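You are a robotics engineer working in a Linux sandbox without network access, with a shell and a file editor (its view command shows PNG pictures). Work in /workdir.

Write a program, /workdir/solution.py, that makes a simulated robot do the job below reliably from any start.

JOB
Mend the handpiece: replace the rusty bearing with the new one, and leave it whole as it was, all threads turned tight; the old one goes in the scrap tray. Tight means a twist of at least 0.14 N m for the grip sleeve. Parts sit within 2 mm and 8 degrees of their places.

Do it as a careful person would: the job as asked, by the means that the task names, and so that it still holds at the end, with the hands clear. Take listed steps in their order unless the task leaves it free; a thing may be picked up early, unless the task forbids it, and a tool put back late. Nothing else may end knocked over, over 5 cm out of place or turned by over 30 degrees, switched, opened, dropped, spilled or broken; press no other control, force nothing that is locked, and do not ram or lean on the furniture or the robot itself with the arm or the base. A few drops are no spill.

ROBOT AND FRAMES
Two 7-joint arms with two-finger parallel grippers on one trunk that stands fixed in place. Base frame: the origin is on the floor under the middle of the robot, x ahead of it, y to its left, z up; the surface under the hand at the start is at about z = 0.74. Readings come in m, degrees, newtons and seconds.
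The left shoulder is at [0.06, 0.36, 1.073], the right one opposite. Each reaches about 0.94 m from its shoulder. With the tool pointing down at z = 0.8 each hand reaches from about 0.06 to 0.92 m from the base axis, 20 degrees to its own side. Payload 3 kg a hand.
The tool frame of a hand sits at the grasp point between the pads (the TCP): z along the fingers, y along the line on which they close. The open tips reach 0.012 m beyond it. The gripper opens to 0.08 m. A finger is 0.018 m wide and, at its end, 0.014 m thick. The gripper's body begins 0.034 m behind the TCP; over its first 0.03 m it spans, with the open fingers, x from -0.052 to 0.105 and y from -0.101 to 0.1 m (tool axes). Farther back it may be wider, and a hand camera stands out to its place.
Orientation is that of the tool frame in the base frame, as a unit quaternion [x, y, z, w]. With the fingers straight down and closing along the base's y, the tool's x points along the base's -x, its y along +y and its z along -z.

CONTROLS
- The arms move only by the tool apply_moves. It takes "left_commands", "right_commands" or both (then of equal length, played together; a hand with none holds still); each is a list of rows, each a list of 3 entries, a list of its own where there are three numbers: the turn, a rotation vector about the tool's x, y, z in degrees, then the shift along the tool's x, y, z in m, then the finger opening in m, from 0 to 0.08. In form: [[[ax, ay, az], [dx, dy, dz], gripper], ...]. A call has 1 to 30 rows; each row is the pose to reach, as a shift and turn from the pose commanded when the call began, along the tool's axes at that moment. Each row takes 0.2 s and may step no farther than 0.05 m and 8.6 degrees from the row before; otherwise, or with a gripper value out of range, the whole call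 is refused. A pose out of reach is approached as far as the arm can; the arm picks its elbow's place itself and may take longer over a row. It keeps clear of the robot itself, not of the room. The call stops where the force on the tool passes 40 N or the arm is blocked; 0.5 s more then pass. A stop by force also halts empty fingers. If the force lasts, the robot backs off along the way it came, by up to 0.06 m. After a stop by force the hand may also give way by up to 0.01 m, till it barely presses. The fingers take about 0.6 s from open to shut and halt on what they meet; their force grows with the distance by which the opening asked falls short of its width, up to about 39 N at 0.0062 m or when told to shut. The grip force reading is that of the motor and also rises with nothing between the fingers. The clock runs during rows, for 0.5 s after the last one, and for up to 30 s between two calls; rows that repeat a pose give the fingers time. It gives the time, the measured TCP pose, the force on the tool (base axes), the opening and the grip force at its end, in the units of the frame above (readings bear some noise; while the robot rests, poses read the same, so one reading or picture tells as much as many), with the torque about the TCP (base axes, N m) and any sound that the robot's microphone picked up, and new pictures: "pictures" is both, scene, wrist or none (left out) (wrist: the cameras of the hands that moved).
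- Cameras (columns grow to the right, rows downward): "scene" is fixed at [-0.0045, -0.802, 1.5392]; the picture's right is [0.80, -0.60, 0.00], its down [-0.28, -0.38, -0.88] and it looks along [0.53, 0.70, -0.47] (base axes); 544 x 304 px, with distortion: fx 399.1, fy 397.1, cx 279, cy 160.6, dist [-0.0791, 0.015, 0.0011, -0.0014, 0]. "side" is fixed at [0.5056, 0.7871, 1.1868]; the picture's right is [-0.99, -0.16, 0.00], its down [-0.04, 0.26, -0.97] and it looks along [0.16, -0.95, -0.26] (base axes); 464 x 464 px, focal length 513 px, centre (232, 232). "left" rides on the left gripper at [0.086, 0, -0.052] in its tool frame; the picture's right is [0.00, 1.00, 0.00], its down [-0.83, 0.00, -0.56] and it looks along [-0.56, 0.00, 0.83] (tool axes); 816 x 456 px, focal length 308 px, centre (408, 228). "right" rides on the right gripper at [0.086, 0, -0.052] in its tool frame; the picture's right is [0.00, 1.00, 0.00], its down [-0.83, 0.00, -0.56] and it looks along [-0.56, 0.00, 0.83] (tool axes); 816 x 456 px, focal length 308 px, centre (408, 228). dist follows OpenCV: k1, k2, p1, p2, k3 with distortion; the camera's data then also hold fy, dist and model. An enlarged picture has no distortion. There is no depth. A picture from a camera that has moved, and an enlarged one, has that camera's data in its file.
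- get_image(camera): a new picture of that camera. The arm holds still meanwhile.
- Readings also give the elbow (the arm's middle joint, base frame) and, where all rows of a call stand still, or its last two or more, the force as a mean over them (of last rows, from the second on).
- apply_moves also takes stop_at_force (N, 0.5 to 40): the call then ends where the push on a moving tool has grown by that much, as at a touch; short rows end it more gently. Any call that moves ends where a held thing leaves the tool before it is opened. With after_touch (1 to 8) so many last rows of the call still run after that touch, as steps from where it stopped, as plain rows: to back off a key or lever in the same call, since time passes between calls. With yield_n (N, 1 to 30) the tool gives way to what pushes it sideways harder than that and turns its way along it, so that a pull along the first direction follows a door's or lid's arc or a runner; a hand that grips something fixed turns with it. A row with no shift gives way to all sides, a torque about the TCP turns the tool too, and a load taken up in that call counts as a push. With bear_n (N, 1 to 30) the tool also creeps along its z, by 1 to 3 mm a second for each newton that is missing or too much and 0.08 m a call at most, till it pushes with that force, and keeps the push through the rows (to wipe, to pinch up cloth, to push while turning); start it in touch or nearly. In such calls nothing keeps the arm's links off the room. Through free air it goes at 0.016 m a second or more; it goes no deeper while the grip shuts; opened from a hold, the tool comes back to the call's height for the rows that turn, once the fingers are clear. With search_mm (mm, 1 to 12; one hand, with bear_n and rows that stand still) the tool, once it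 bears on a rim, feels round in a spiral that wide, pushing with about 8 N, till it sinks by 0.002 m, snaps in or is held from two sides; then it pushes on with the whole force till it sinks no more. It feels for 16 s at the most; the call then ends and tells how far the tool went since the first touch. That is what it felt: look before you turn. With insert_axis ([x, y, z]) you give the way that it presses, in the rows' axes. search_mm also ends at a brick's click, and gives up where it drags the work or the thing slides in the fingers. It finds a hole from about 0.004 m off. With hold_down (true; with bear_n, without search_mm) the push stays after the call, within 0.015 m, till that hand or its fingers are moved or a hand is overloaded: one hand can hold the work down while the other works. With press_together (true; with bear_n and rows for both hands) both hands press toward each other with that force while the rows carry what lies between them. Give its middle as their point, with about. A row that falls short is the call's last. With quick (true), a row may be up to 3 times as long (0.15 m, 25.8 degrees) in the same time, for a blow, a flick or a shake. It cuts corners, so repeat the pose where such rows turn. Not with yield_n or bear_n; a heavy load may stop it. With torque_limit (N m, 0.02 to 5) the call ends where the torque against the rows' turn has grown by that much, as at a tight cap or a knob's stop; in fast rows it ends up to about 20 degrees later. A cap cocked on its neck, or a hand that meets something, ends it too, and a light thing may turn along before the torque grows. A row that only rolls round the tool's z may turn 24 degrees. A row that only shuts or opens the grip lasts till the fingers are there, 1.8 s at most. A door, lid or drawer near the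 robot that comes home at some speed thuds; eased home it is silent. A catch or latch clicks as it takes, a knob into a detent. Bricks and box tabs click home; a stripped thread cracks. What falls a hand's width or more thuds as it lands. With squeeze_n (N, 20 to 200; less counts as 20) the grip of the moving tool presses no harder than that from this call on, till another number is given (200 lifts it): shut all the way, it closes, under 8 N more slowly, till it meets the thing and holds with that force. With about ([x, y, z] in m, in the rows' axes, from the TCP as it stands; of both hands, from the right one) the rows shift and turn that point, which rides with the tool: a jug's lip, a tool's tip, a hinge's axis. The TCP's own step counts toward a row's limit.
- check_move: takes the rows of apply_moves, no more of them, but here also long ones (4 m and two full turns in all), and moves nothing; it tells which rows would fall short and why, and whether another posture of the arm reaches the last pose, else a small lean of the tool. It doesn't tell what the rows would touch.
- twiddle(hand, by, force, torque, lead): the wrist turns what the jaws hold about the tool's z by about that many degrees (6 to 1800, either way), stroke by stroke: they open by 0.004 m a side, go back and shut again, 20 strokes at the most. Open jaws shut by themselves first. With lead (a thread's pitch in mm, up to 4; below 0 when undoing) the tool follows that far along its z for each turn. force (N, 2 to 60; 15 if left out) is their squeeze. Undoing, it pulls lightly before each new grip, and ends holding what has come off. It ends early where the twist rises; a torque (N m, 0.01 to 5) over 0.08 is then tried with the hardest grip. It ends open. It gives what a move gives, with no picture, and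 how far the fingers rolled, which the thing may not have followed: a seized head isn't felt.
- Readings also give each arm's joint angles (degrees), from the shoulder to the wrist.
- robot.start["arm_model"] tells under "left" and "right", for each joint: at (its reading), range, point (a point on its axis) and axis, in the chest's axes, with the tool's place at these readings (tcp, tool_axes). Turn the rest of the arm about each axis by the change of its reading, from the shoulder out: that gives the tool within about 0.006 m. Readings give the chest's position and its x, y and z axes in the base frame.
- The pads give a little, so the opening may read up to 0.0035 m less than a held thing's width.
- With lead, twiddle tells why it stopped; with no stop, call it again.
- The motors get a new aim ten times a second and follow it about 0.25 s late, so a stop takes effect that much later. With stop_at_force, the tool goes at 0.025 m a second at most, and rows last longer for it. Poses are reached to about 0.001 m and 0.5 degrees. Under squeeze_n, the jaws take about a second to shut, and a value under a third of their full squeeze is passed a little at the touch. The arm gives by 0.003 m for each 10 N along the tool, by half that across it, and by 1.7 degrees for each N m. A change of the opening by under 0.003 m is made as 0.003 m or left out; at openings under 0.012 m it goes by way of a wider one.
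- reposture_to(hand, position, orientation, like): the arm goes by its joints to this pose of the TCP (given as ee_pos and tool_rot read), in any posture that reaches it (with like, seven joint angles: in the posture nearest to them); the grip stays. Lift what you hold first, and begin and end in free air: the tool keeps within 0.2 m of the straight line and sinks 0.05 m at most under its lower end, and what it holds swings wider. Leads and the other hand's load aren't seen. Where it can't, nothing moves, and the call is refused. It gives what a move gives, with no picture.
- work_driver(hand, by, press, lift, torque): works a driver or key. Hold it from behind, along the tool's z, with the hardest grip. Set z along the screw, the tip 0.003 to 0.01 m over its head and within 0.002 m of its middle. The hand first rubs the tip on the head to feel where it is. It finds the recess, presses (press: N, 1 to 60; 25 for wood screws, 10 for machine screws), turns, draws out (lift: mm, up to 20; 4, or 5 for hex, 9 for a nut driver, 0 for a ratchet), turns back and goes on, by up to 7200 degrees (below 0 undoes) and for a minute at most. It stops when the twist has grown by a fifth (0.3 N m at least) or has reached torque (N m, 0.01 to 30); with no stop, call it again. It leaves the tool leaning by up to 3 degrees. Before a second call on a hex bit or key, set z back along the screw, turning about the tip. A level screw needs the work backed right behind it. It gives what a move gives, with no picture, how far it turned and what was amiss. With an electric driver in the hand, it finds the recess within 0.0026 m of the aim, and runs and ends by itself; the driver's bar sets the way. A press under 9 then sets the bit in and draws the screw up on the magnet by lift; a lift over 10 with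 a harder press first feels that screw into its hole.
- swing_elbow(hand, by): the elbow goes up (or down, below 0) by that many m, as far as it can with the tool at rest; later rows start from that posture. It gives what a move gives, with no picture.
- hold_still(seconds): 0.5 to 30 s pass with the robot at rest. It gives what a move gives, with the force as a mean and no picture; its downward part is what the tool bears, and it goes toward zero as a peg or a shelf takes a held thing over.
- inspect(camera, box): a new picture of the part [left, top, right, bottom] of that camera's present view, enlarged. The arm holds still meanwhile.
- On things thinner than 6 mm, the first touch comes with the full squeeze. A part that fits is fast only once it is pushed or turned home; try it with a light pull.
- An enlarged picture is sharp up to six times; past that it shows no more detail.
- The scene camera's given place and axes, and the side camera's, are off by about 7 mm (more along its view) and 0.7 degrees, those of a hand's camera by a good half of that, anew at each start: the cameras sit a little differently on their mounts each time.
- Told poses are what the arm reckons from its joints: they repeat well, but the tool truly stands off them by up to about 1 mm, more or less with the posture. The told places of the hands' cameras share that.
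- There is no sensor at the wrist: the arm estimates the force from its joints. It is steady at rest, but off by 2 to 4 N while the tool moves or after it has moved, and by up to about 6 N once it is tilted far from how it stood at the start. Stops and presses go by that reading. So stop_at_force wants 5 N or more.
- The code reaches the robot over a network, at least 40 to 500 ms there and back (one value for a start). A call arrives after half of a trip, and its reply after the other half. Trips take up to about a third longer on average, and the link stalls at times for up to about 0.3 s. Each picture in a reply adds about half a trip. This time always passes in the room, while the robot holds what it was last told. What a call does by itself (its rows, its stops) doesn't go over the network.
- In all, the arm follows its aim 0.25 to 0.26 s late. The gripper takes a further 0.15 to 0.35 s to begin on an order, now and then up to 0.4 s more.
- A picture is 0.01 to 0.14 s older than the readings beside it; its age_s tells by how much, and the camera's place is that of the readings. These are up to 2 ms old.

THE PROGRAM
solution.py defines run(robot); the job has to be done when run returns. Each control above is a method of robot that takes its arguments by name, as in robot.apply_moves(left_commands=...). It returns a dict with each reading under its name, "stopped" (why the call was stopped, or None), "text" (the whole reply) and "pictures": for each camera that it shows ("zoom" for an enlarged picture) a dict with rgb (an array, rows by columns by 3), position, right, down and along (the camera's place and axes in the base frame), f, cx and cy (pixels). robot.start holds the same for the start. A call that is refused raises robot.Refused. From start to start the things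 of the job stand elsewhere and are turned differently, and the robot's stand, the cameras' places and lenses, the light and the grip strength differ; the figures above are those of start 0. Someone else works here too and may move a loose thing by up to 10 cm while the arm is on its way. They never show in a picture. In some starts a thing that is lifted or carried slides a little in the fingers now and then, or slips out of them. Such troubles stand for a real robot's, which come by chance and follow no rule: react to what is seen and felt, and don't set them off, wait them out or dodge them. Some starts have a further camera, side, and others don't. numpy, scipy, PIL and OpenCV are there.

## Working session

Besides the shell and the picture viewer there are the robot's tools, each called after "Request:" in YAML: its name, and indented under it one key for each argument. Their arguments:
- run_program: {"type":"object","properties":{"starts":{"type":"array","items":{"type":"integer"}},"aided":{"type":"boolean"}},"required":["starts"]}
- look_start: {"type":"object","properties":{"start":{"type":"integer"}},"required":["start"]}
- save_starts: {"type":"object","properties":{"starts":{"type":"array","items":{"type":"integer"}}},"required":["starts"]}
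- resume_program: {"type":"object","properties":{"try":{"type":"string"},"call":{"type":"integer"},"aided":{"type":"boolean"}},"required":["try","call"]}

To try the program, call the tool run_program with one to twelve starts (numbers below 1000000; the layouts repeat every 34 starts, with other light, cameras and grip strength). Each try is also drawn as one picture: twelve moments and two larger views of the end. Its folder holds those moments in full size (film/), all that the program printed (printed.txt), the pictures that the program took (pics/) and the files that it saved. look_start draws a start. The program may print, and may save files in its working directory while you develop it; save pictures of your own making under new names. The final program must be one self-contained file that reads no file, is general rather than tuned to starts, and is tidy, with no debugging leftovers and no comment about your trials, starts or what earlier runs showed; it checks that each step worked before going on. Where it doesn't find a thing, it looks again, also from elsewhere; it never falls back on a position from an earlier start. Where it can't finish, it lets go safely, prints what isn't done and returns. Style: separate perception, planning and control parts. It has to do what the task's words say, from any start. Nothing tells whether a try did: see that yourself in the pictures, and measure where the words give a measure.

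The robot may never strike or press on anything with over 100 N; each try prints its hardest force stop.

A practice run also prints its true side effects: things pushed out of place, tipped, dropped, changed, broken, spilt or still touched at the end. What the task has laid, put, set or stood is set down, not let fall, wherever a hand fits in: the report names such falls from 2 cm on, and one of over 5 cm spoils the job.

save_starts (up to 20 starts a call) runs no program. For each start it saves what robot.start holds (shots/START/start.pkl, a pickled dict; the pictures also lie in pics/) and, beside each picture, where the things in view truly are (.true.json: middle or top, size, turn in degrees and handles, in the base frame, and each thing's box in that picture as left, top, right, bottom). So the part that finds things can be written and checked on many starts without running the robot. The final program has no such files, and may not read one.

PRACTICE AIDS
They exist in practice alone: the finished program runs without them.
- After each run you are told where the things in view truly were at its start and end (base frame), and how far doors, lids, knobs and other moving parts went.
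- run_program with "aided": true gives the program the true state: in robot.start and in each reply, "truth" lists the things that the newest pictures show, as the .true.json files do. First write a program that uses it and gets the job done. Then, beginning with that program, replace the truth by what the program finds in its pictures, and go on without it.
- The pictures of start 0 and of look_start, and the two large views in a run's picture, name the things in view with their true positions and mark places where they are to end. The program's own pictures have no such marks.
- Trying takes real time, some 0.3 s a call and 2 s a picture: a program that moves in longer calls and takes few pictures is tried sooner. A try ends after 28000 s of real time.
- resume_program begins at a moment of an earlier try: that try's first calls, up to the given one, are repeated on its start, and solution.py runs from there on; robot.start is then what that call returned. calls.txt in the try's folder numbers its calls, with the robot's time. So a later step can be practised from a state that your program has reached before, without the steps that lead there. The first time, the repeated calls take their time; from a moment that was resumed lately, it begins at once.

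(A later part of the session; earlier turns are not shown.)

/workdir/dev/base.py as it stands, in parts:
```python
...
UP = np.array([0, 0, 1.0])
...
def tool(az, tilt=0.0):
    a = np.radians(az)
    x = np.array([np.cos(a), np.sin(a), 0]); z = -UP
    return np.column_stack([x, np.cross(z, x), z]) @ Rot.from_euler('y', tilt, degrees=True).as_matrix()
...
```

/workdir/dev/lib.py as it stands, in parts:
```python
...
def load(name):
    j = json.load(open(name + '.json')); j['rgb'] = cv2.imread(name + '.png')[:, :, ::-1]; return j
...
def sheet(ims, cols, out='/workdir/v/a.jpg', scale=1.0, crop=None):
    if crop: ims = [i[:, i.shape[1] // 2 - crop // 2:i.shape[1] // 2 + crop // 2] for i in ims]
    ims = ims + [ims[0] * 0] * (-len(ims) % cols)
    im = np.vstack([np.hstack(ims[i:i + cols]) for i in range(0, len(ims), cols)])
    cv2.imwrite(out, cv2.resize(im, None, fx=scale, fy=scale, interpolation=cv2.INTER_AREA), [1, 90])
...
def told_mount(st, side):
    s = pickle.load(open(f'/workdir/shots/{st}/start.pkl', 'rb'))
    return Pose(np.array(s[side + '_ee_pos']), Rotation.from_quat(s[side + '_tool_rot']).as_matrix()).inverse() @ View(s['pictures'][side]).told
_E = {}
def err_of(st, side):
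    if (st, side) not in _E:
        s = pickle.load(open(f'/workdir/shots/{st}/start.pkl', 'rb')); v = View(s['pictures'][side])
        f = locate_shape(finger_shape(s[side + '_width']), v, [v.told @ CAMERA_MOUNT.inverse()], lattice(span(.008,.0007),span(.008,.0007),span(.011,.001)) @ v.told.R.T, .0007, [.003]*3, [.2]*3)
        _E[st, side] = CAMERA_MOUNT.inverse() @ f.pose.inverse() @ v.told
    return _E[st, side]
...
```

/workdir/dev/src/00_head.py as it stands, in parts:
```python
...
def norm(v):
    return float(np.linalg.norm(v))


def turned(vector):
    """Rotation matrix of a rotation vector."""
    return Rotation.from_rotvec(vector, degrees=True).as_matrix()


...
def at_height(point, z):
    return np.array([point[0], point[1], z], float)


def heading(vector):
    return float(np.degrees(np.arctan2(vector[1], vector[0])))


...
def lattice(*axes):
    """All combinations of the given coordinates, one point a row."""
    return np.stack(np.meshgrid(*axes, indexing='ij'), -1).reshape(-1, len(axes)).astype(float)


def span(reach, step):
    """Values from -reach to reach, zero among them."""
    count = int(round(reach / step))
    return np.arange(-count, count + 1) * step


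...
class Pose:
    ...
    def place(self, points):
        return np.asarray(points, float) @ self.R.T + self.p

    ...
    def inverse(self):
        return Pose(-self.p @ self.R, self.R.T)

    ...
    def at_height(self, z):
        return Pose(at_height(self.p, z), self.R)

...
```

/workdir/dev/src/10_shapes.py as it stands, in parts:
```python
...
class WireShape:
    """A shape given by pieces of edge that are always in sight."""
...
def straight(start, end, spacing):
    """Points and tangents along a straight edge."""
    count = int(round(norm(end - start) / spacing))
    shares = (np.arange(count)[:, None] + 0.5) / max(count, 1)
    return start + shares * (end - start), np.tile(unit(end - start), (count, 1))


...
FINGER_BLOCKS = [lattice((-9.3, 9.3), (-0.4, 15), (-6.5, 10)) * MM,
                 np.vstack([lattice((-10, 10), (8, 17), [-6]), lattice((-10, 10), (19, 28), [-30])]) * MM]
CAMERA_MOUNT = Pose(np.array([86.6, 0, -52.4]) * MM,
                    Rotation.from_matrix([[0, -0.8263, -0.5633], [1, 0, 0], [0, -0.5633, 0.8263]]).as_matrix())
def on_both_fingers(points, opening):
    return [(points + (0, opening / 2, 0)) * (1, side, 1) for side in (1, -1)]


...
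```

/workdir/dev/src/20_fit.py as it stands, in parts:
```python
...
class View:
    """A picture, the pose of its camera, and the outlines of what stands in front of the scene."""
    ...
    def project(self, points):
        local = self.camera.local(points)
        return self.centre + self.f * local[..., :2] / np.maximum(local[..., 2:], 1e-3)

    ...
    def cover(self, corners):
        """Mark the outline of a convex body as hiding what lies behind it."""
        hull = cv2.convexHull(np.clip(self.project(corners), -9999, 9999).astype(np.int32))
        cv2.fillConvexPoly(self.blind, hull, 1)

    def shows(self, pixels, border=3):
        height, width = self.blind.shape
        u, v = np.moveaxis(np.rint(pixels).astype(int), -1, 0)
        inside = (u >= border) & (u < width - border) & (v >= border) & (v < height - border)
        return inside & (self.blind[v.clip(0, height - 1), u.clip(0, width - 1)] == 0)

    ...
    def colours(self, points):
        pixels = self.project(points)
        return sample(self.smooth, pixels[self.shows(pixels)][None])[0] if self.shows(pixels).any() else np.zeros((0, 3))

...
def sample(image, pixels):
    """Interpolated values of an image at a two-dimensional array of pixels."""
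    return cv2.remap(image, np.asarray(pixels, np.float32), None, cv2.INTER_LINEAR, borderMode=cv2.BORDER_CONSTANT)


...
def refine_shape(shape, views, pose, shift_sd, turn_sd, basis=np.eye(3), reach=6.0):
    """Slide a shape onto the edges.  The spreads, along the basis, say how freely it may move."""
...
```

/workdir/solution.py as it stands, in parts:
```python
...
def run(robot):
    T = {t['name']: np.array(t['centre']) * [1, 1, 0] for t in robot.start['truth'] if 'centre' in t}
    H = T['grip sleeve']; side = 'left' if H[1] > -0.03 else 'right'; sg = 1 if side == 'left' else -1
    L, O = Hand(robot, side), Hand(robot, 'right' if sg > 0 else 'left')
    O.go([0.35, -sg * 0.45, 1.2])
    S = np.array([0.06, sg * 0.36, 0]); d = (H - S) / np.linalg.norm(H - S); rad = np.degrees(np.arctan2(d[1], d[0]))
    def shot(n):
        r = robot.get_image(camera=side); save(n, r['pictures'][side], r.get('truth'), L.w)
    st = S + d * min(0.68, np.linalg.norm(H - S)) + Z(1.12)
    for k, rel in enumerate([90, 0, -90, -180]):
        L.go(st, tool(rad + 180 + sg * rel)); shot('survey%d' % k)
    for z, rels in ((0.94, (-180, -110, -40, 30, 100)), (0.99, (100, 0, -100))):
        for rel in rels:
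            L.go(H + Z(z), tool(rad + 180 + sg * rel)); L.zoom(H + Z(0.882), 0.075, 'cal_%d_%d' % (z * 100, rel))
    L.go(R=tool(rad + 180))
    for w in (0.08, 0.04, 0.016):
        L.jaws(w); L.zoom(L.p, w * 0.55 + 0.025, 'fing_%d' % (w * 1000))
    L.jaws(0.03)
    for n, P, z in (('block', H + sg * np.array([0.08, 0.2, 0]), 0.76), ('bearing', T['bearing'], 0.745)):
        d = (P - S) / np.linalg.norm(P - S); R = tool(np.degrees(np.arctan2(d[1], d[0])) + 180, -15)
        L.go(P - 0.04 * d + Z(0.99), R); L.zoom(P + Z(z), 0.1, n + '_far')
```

View /workdir/v/a.jpg

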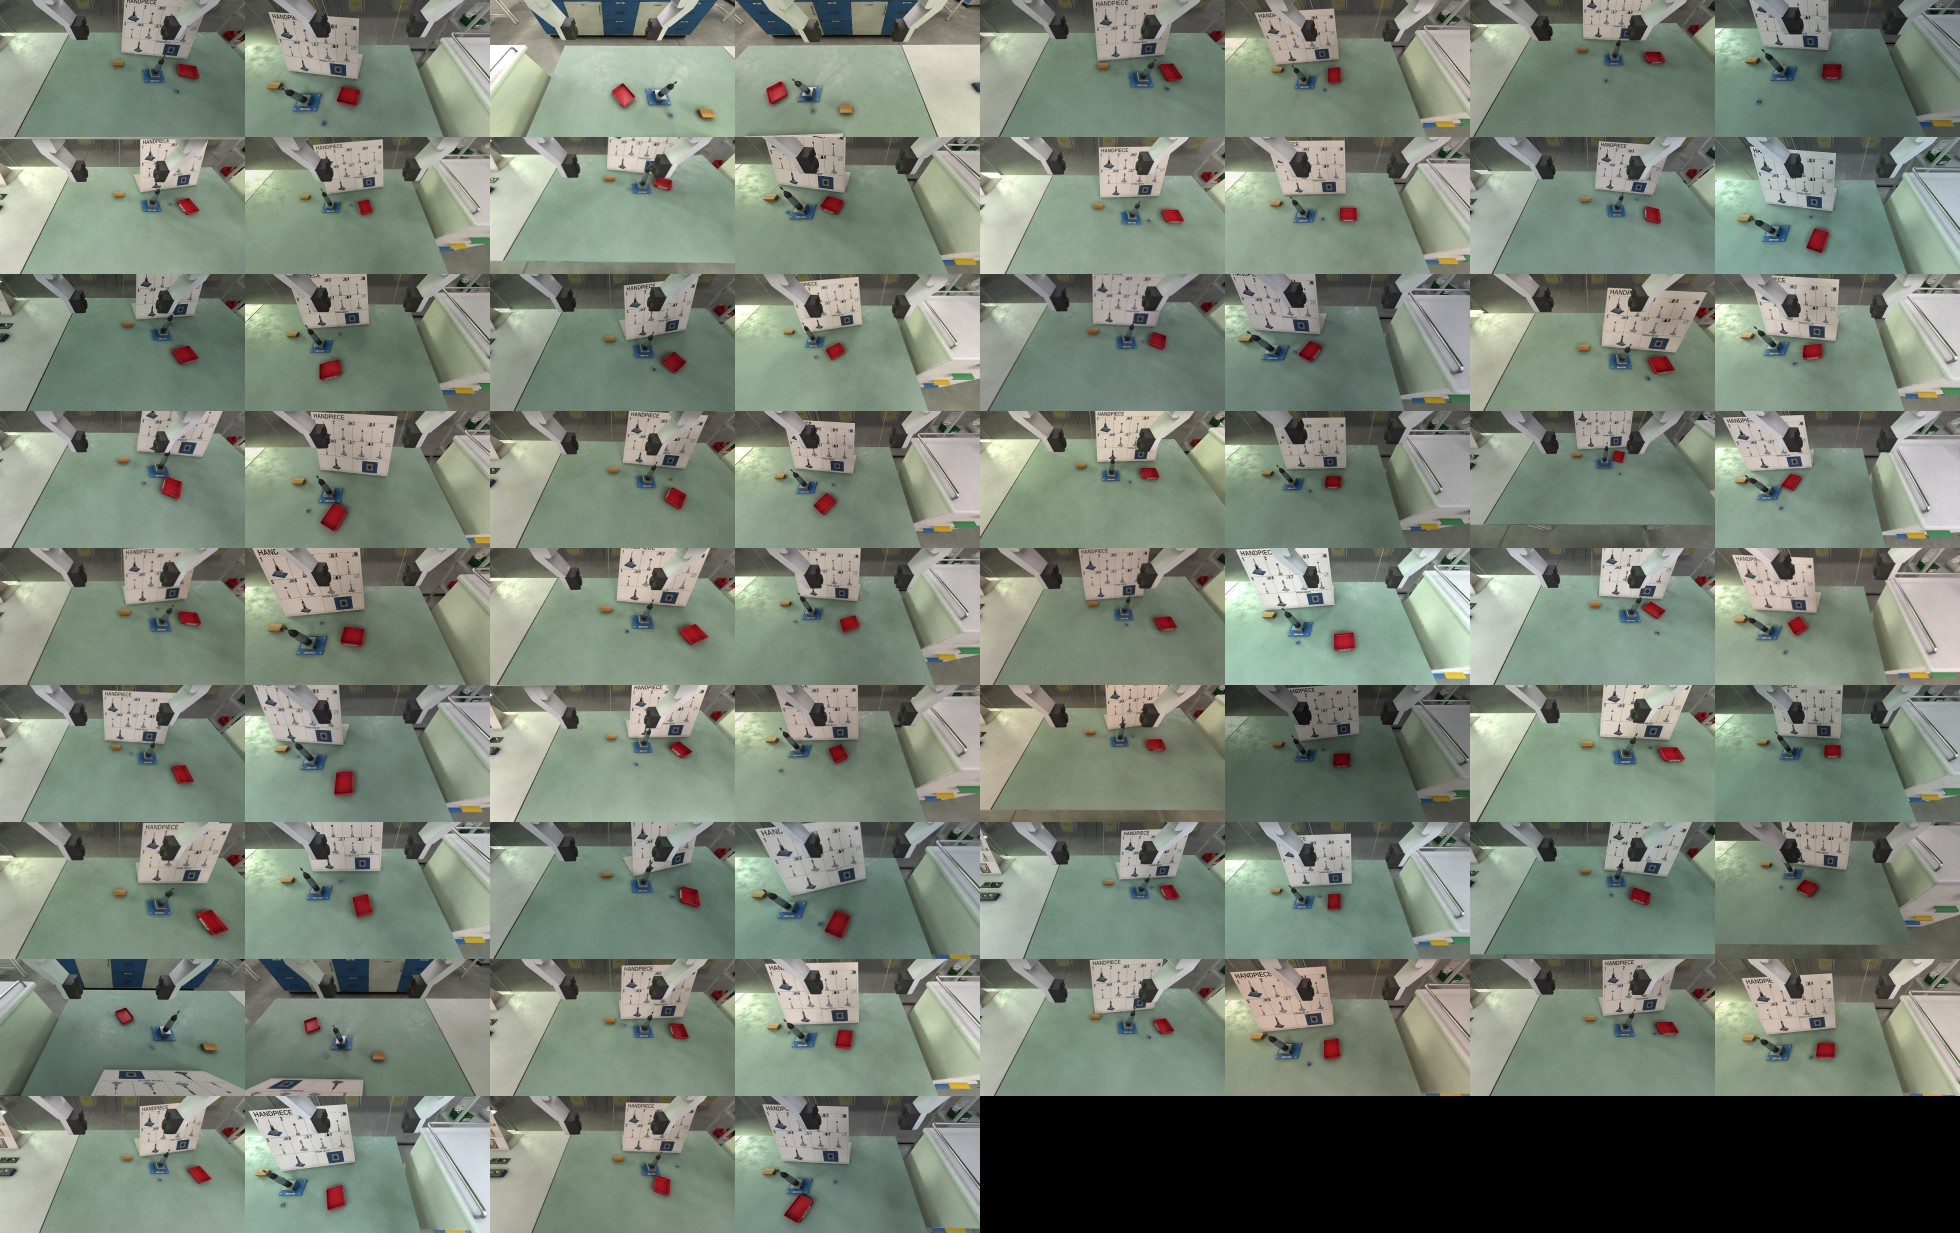

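```bash
cd /workdir/dev; python3 - <<'E'
from lib import *
# tint statistics relative to the table
rows=[];ims=[]
for s in range(34):
    st=pickle.load(open(f'/workdir/shots/{s}/start.pkl','rb'))
    T={}
    for f in glob.glob(f'/workdir/shots/{s}/pics/*.true.json'):
        for k,v in json.load(open(f)).items():
            if isinstance(v,list):
                for t in v:
                    if isinstance(t,dict) and 'centre' in t: T[t['name']]=np.array(t['centre'])
    H=T['grip sleeve']; sg=1 if H[1]>-.03 else -1
    for side in ('left','right'):
        v=View(st['pictures'][side],err_of(s,side) if s<0 else Pose(np.zeros(3)))
        def tn(P):
            c=np.log(v.colours(P)+6); return np.c_[c[:,0]-c[:,1],c[:,2]-c[:,1],c[:,1]]
        ref=np.median(tn(lattice(np.arange(.52,.85,.01),span(.35,.01),[.74])),0)
        tb=tn(lattice(np.arange(.5,.62,.01),span(.45,.01),[.74]))-ref
        blk=np.median(tn(at_height(H,.76)+sg*np.array([.08,.2,0])+lattice(span(.006,.002),span(.02,.002),[0])),0)-ref
        pl=np.median(tn(at_height(H,.745)+lattice([-.031],span(.04,.002),[0])),0)-ref
        rows.append(np.r_[ref,blk,pl])
        if s in(0,1,6,8,18,22,28,29) and side=='right':
            c=np.log(v.smooth+6); t=np.dstack([c[...,0]-c[...,1],c[...,2]-c[...,1],c[...,1]])-ref
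            ims+= [v.rgb[::-1,::-1,::-1].astype(np.uint8)]+[cv2.applyColorMap(np.clip(128+t[::-1,::-1,k]*g,0,255).astype(np.uint8),cv2.COLORMAP_JET) for k,g in((0,320),(1,320),(2,120))]
rows=np.array(rows); print(np.percentile(rows,[0,5,50,95,100],axis=0))
sheet(ims,4,scale=.5)
E
```

```text
[[-0.232 -0.17   4.516  0.224 -0.455 -0.304 -0.366  0.165 -0.916]
 [-0.203 -0.149  4.742  0.248 -0.439 -0.274 -0.281  0.186 -0.716]
 [-0.142 -0.117  4.901  0.385 -0.352 -0.072 -0.004  0.253 -0.176]
 [-0.097 -0.076  5.081  0.461 -0.234  0.219  0.067  0.408 -0.016]
 [-0.059 -0.068  5.264  0.466 -0.22   0.251  0.088  0.423  0.028]]
```

View /workdir/v/a.jpg

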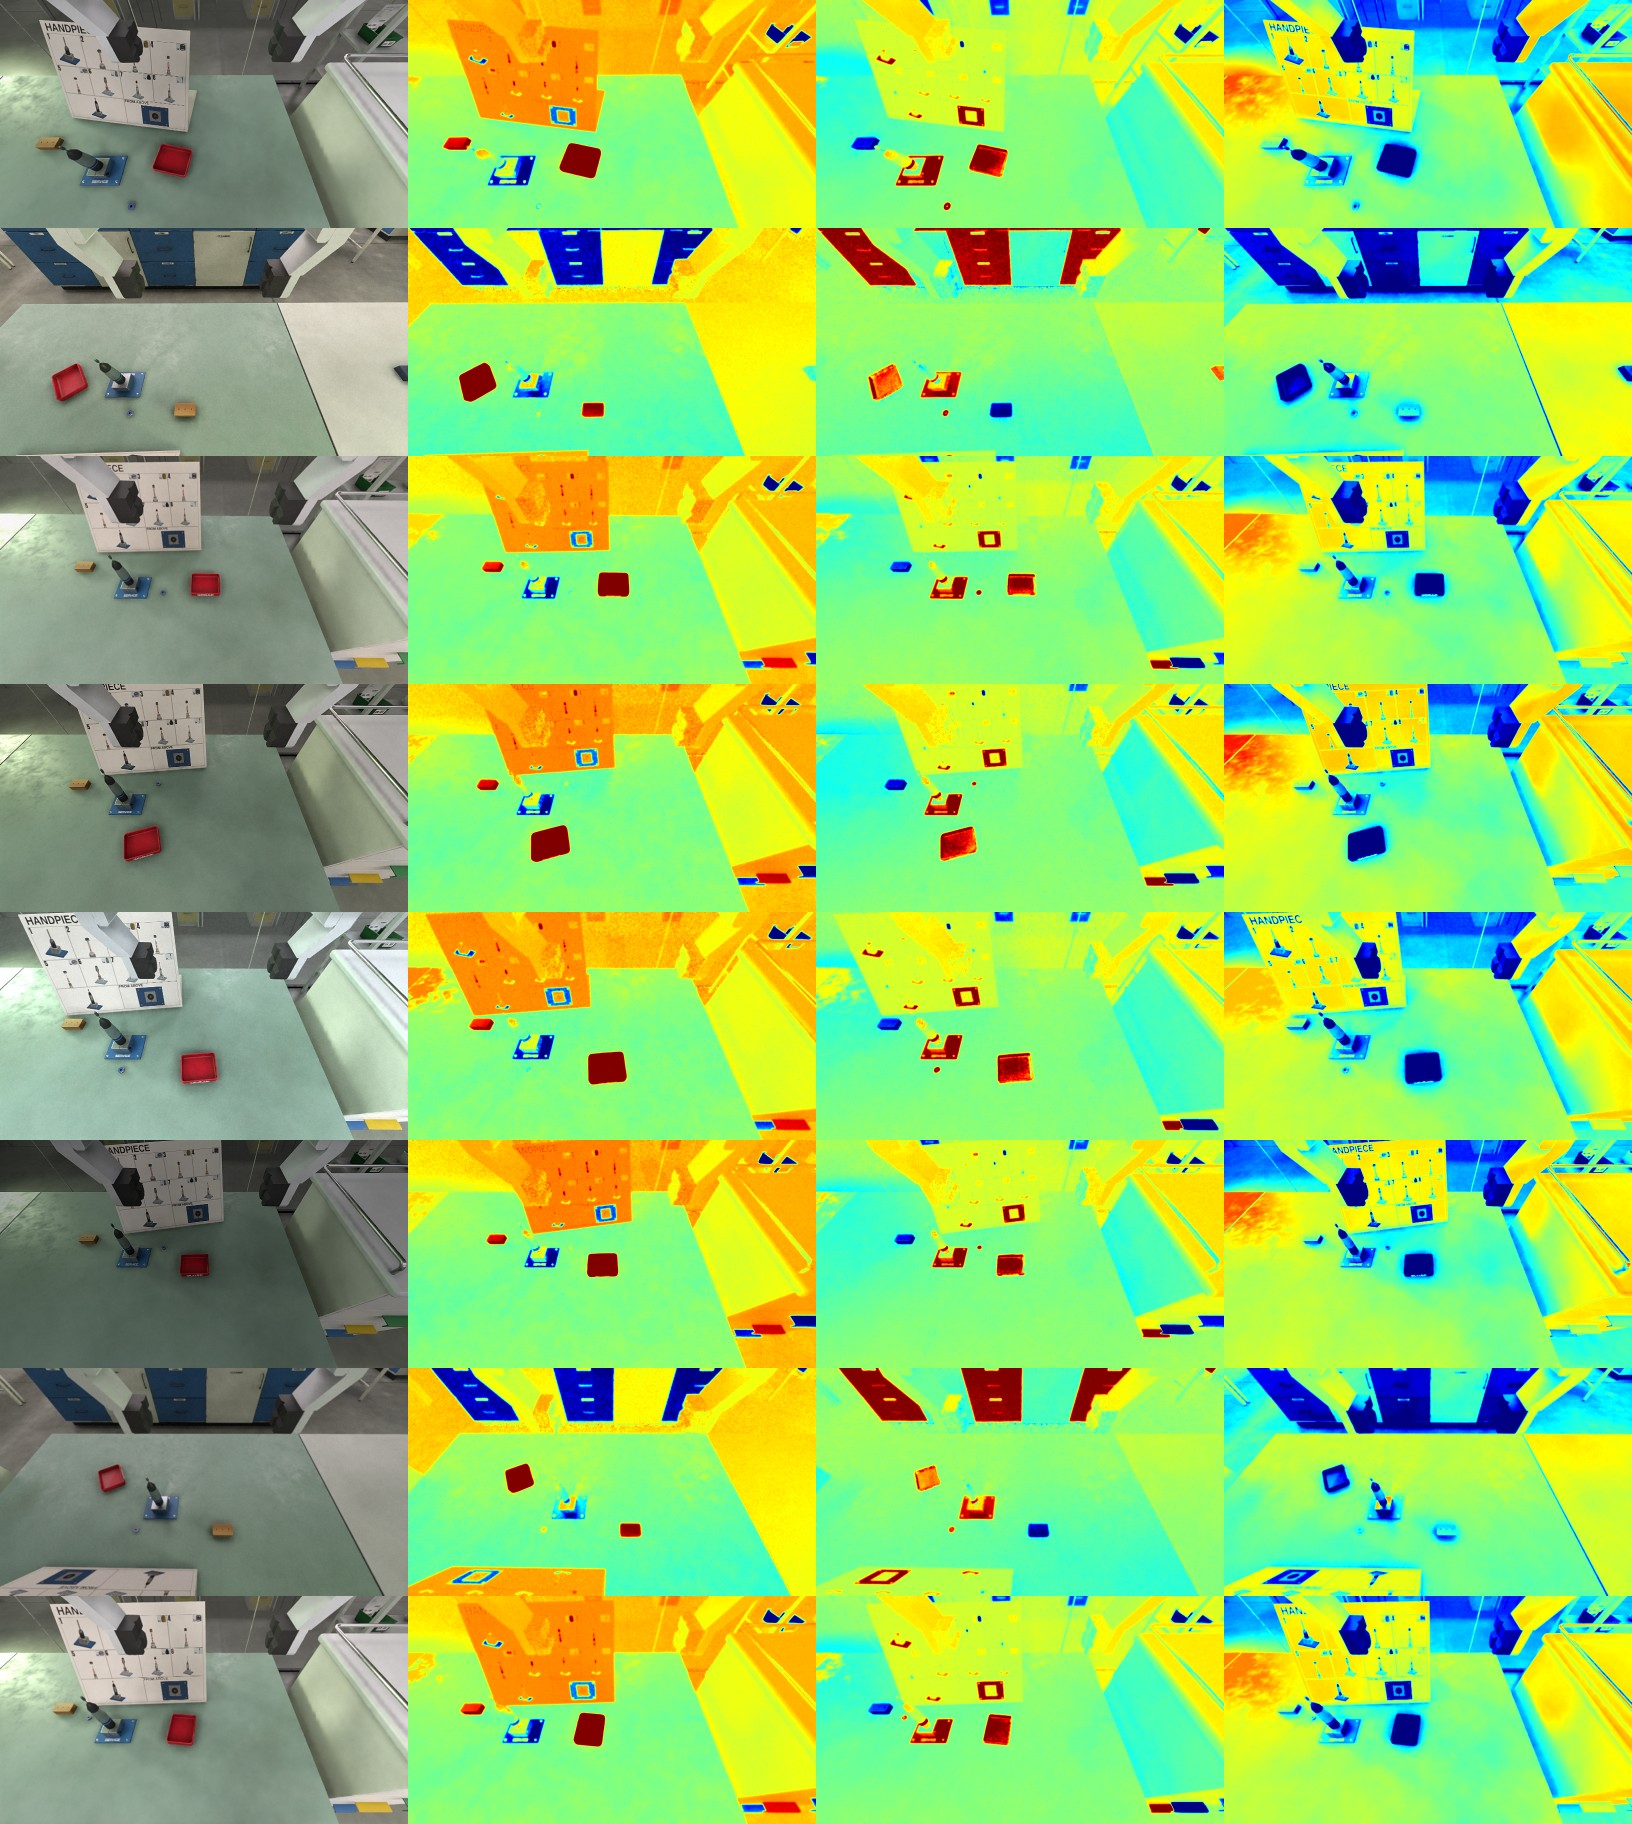

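```bash
cd /workdir/dev; cat > src/25_table.py <<'E'


# ======================================================================================
# Perception: telling the things on the table by their colours
# ======================================================================================

def tint_of(rgb):
    """Logarithms of red over green, of blue over green, and of green."""
    red, green, blue = np.moveaxis(np.log(rgb + 6.0), -1, 0)
    return np.stack([red - green, blue - green, green], -1)


def table_tint(view):
    """The tint of the table, which fills most of the space before the robot."""
    colours = view.colours(lattice(np.arange(0.5, 0.86, 0.01), span(0.35, 0.01), [TABLE_Z]))
    return np.median(tint_of(colours if len(colours) else view.rgb.reshape(-1, 3)), 0)


# The tests take tints from which the table's tint has been subtracted.
def is_table(red, blue, light):
    return (abs(red) < 0.07) & (blue > -0.2) & (blue < 0.09) & (light > -0.9)


def is_blue(red, blue, light):
    return (blue > 0.14) & (blue - red > 0.15)


def is_red(red, blue, light):
    return (red > 0.5) & (blue > -0.1)


def is_wood(red, blue, light):
    return (red > 0.13) & (blue < -0.13) & (light > -0.9)


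def is_paper(red, blue, light):
    return (red > 0.09) & (blue > -0.08) & (light > -0.3)


@dataclass
class Patch:
    """The rectangle round a connected area; its long side lies along the x axis of its pose."""
    pose: Pose
    length: float
    width: float
    table_around: float


class TopView:
    """Pictures laid onto a horizontal plane, one layer for each."""

    def __init__(self, views, centre, reach, cell, z=TABLE_Z):
        steps = span(reach, cell)
        self.cell = cell
        self.points = (at_height(centre, z) + lattice(steps, steps, [0])).reshape(len(steps), len(steps), 3)
        pixels = [view.project(self.points) for view in views]
        self.shown = np.array([view.shows(where) for view, where in zip(views, pixels)])
        self.tints = np.array([tint_of(sample(view.smooth, where)) - view.table_tint
                               for view, where in zip(views, pixels)])
        self.table = self.anywhere(is_table)

    def anywhere(self, test):
        return (test(*np.moveaxis(self.tints, -1, 0)) & self.shown).any(0)

    def disc(self, radius):
        size = 2 * max(1, int(round(radius / self.cell))) + 1
        return cv2.getStructuringElement(cv2.MORPH_ELLIPSE, (size, size))

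    def patches(self, mask, gap):
        """The connected areas of a mask, with narrow gaps bridged."""
        labels, count = ndimage.label(cv2.morphologyEx(mask.astype(np.uint8), cv2.MORPH_CLOSE, self.disc(gap)))
        patches = []
        for label in np.nonzero(np.bincount(labels.ravel())[1:] >= 4)[0] + 1:
            area = labels == label
            centre, sides, angle = cv2.minAreaRect((self.points[area][:, :2] / MM).astype(np.float32))
            inner, outer = (cv2.dilate(area.astype(np.uint8), self.disc(radius)) for radius in (0.006, 0.016))
            ring = (outer > inner) & self.shown.any(0)
            pose = Pose(at_height(np.array(centre) * MM, TABLE_Z), turned(UP * (angle + 90 * (sides[1] > sides[0]))))
            patches.append(Patch(pose, max(sides) * MM + self.cell, min(sides) * MM + self.cell,
                                 float(self.table[ring].mean()) if ring.any() else 0.0))
        return patches


def find_rectangle(views, centre, reach, test, size):
    """Pose of the flat-topped thing of a given colour and size that stands on the table, or None."""
    length, width, height = size
    top = TopView(views, centre, reach, 2 * MM, TABLE_Z + 0.8 * height)
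    rated = [(abs(np.log(patch.length / length)) + abs(np.log(patch.width / width)) + 1 - patch.table_around, patch)
             for patch in top.patches(top.anywhere(test) & ~top.table, 3 * MM) if patch.table_around > 0.35]
    misfit, patch = min(rated, key=lambda pair: pair[0], default=(np.inf, None))
    return patch.pose if misfit < 1.1 else None


def find_card(views, centre):
    """Pose of the front edge of the card's foot, with x pointing into the card, or None."""
    top = TopView(views, centre, 0.5, 4 * MM)
    paper = (top.anywhere(is_paper) & ~top.table).astype(np.float32)
    table = top.table.astype(np.float32)
    half = CARD_SIZE[0] / 2
    behind = lattice([0.004, 0.008], span(half - 0.005, 0.012), [0])
    before = np.vstack([lattice([-0.004, -0.008], span(half - 0.005, 0.012), [0]),
                        lattice([0.002], [-half - 0.02, -half - 0.012, half + 0.012, half + 0.02] * 5, [0])])
    border = (cv2.dilate(table, top.disc(top.cell)) * paper > 0) & (np.linalg.norm(top.points - centre, axis=2) < 0.35)
    feet = top.points[border]
    best, pose = 0.62, None
    for angle in np.arange(0, 360, 1.5):
        rotation = turned(UP * angle)
        facing = feet[(feet - centre) @ rotation[:, 0] > 0.05]
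        if len(facing):
            scores = np.prod([sample(layer, (facing[:, None] + probes @ rotation.T - top.points[0, 0])[..., 1::-1]
                                     / top.cell).mean(1) for layer, probes in ((paper, behind), (table, before))], 0)
            if scores.max() > best:
                best, pose = scores.max(), Pose(facing[scores.argmax()], rotation)
    return pose


def find_small_things(views, centre, reach):
    """Places where something small stands out from the table, the nearest to the centre first."""
    top = TopView(views, centre, reach, 1.5 * MM, TABLE_Z + 0.003)
    odd = []
    for tints, shown in zip(top.tints, top.shown):
        coarse = ndimage.median_filter(tints[::4, ::4], (9, 9, 1))
        contrast = abs(tints - cv2.resize(coarse, tints.shape[1::-1])) / (0.06, 0.07, 0.3)
        odd.append((contrast.max(2) > 1) | ~is_table(*np.moveaxis(tints, -1, 0)) | ~shown)
    patches = top.patches(np.all(odd, 0) & top.shown.any(0), 2 * MM)
    places = [patch.pose.p for patch in patches if 0.005 < patch.length < 0.08 and patch.table_around > 0.55]
    return sorted(places, key=lambda place: norm(place - centre))
E
cat >> src/10_shapes.py <<'E'


# Length, width and height of the larger things.
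PLATE_SIZE = (0.100, 0.075, 0.005)
BLOCK_SIZE = (0.060, 0.034, 0.020)
TRAY_SIZE = (0.100, 0.080, 0.022)
CARD_SIZE = (0.420, 0.193, 0.265)
E
cat > t1.py <<'E'
from lib import *
import time
def truths(s):
    T={}
    for f in glob.glob(f'/workdir/shots/{s}/pics/*.true.json'):
        for k,v in json.load(open(f)).items():
            if isinstance(v,list):
                for t in v:
                    if isinstance(t,dict) and 'centre' in t: T[t['name']]=np.array(t['centre'])
    return T
def mk(p,E,w=.08):
    v=View(p,E); v.table_tint=table_tint(v); tool=v.told@CAMERA_MOUNT.inverse()
    for b in FINGER_BLOCKS:
        for c in on_both_fingers(b,w): v.cover(tool.place(c))
    return v
def rep(s,V):
    T=truths(s); H=T['grip sleeve']; sg=1 if H[1]>-.03 else -1; t=time.time()
    e=lambda p,q: 'None' if p is None else '%4.0f'%(norm((p.p-q)[:2])*1e3) if q is not None else str(p.p[:2])
    P=find_rectangle(V,np.array([.7,0,0]),.5,is_blue,PLATE_SIZE); c=P.p
    B=find_rectangle(V,c,.45,is_wood,BLOCK_SIZE); Tr=find_rectangle(V,c,.45,is_red,TRAY_SIZE); C=find_card(V,c); S=find_small_things(V,c,.35)
    print(s,'plate',e(P,H),'%.0f'%heading(P.R[:,0]),'block',e(B,H+sg*np.array([.08,.2,0])),'tray',e(Tr,T.get('scrap tray')),'card',None if C is None else (C.p[:2],'%.0f'%heading(C.R[:,0])),'small',[int(norm((p-T['bearing'])[:2])*1e3) for p in S],'%.1fs'%(time.time()-t))
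    return C
if __name__=='__main__':
  for s in range(34):
    st=pickle.load(open(f'/workdir/shots/{s}/start.pkl','rb'))
    rep(s,[mk(st['pictures'][k],err_of(s,k)) for k in('left','right')])
  for s in (0,1,8,16,22):
    V=[mk(load(f'/workdir/runs/026_start{s}/survey{k}'),err_of(s,'right' if s==1 else 'left')) for k in range(4)]
    C=rep(s,V)
    best=[]
    for lean in np.arange(10,35,1.):
        d=.265*np.tan(np.radians(lean)); c=np.array([[0,-.21,0],[0,.21,0],[d,.21,.265],[d,-.21,.265]])
        f=refine_shape(WireShape([straight(c[i],c[(i+1)%4],.005) for i in range(4)]),V,C,[.005,.005,0],[0,0,2],reach=8); best.append((round(f.support,2),lean,f.pose.p[:2]))
    print('   ',max(best,key=lambda x:x[0]))
E
python3 t1.py
```

```text
0 plate    2 90 block    4 tray    3 card (array([0.841, 0.04 ]), '-8') small [1, 351, 224, 391, 442, 475] 0.4s
1 plate    2 90 block    3 tray    2 card None small [2, 161] 0.3s
2 plate    1 90 block    3 tray [ 0.783 -0.047] card (array([0.897, 0.135]), '6') small [0, 277, 484, 299] 0.4s
3 plate    4 90 block    4 tray    2 card (array([0.931, 0.152]), '-4') small [2, 269] 0.3s
4 plate    1 90 block    4 tray [ 0.782 -0.148] card (array([ 0.942, -0.089]), '10') small [1, 336] 0.3s
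5 plate    3 90 block    6 tray    3 card (array([0.955, 0.133]), '-9') small [4, 150, 537] 0.4s
6 plate    3 90 block    5 tray [ 0.693 -0.18 ] card (array([0.851, 0.077]), '2') small [2, 322] 0.3s
7 plate    2 90 block    5 tray    2 card (array([0.857, 0.104]), '-8') small [3, 364] 0.3s
8 plate    4 90 block    3 tray    2 card (array([0.954, 0.099]), '6') small [6, 293, 435, 445, 451, 445] 0.3s
9 plate    2 90 block    6 tray [ 0.661 -0.078] card (array([ 0.858, -0.039]), '12') small [2, 305, 386] 0.4s
10 plate    3 90 block    2 tray [ 0.748 -0.114] card (array([0.887, 0.059]), '-4') small [3, 308, 547] 0.4s
11 plate    1 90 block    3 tray    3 card (array([ 0.815, -0.049]), '-6') small [1, 347, 367, 177, 316] 0.4s
12 plate    1 90 block    3 tray    1 card (array([ 0.891, -0.075]), '-8') small [1, 200, 430, 423, 440, 417, 414, 458] 0.4s
13 plate    1 90 block    4 tray [ 0.632 -0.065] card (array([ 0.872, -0.005]), '-8') small [2, 371, 359] 0.3s
14 plate    3 90 block   10 tray [ 0.745 -0.082] card (array([0.872, 0.047]), '2') small [0, 351] 0.3s
15 plate    2 90 block    3 tray [0.853 0.108] card (array([0.972, 0.215]), '4') small [2, 346] 0.3s
16 plate    1 90 block    2 tray    1 card (array([0.871, 0.034]), '7') small [3, 211, 450, 444, 517] 0.3s
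17 plate    3 90 block    7 tray [ 0.663 -0.167] card (array([ 0.87 , -0.012]), '-6') small [1, 181, 312] 0.4s
18 plate    2 90 block    4 tray    0 card (array([0.889, 0.158]), '6') small [1] 0.3s
19 plate    3 90 block    2 tray [0.781 0.072] card (array([0.893, 0.167]), '-3') small [3, 378, 232] 0.3s
20 plate    1 90 block    4 tray    1 card (array([0.823, 0.134]), '-4') small [2, 115, 147] 0.4s
21 plate    2 90 block    4 tray    1 card (array([0.878, 0.032]), '0') small [0, 255, 453] 0.4s
22 plate    5 90 block    3 tray [ 0.752 -0.058] card (array([0.946, 0.023]), '10') small [6, 308] 0.3s
23 plate    5 90 block    4 tray [ 0.701 -0.177] card (array([ 0.831, -0.013]), '-4') small [4, 369, 533, 535, 402, 407, 420] 0.4s
24 plate    2 90 block    4 tray    1 card (array([ 0.85 , -0.006]), '0') small [3, 298, 443, 448] 0.3s
25 plate    1 90 block    4 tray    1 card (array([ 0.88 , -0.099]), '16') small [1, 382] 0.4s
26 plate    4 90 block    2 tray [ 0.79  -0.022] card (array([0.926, 0.069]), '4') small [4, 298, 416, 423] 0.4s
27 plate    3 90 block    4 tray [0.623 0.1  ] card (array([0.815, 0.076]), '-11') small [3, 252] 0.4s
28 plate    1 90 block    2 tray [0.773 0.136] card (array([0.475, 0.01 ]), '178') small [1, 269] 0.4s
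29 plate    1 90 block    4 tray    2 card (array([0.849, 0.035]), '3') small [1, 98, 508, 560] 0.4s
30 plate    1 90 block    2 tray    2 card (array([0.883, 0.22 ]), '7') small [0] 0.3s
31 plate    0 90 block    2 tray    2 card (array([0.876, 0.082]), '7') small [0, 390] 0.4s
32 plate    3 90 block    7 tray    3 card (array([0.869, 0.116]), '9') small [2, 248] 0.4s
33 plate    3 90 block    1 tray [0.633 0.177] card (array([0.898, 0.182]), '-3') small [3, 389] 0.4s
0 plate    1 90 block    1 tray    5 card (array([0.843, 0.03 ]), '-8') small [1, 352] 0.6s
    (0.71, np.float64(31.0), array([0.844, 0.039]))
1 plate    1 90 block    3 tray    2 card (array([ 0.477, -0.054]), '-179') small [0, 168, 291, 346] 0.6s
    (0.73, np.float64(29.0), array([ 0.476, -0.054]))
8 plate    1 90 block    1 tray    1 card (array([0.951, 0.098]), '6') small [1, 295] 0.6s
    (0.78, np.float64(29.0), array([0.948, 0.103]))
16 plate    0 90 block    1 tray    2 card (array([0.87 , 0.042]), '7') small [1, 215] 0.6s
    (0.71, np.float64(30.0), array([0.87 , 0.045]))
22 plate    1 90 block    2 tray [ 0.754 -0.054] card (array([0.947, 0.013]), '10') small [3, 308] 0.5s
    (0.78, np.float64(30.0), array([0.946, 0.023]))
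```

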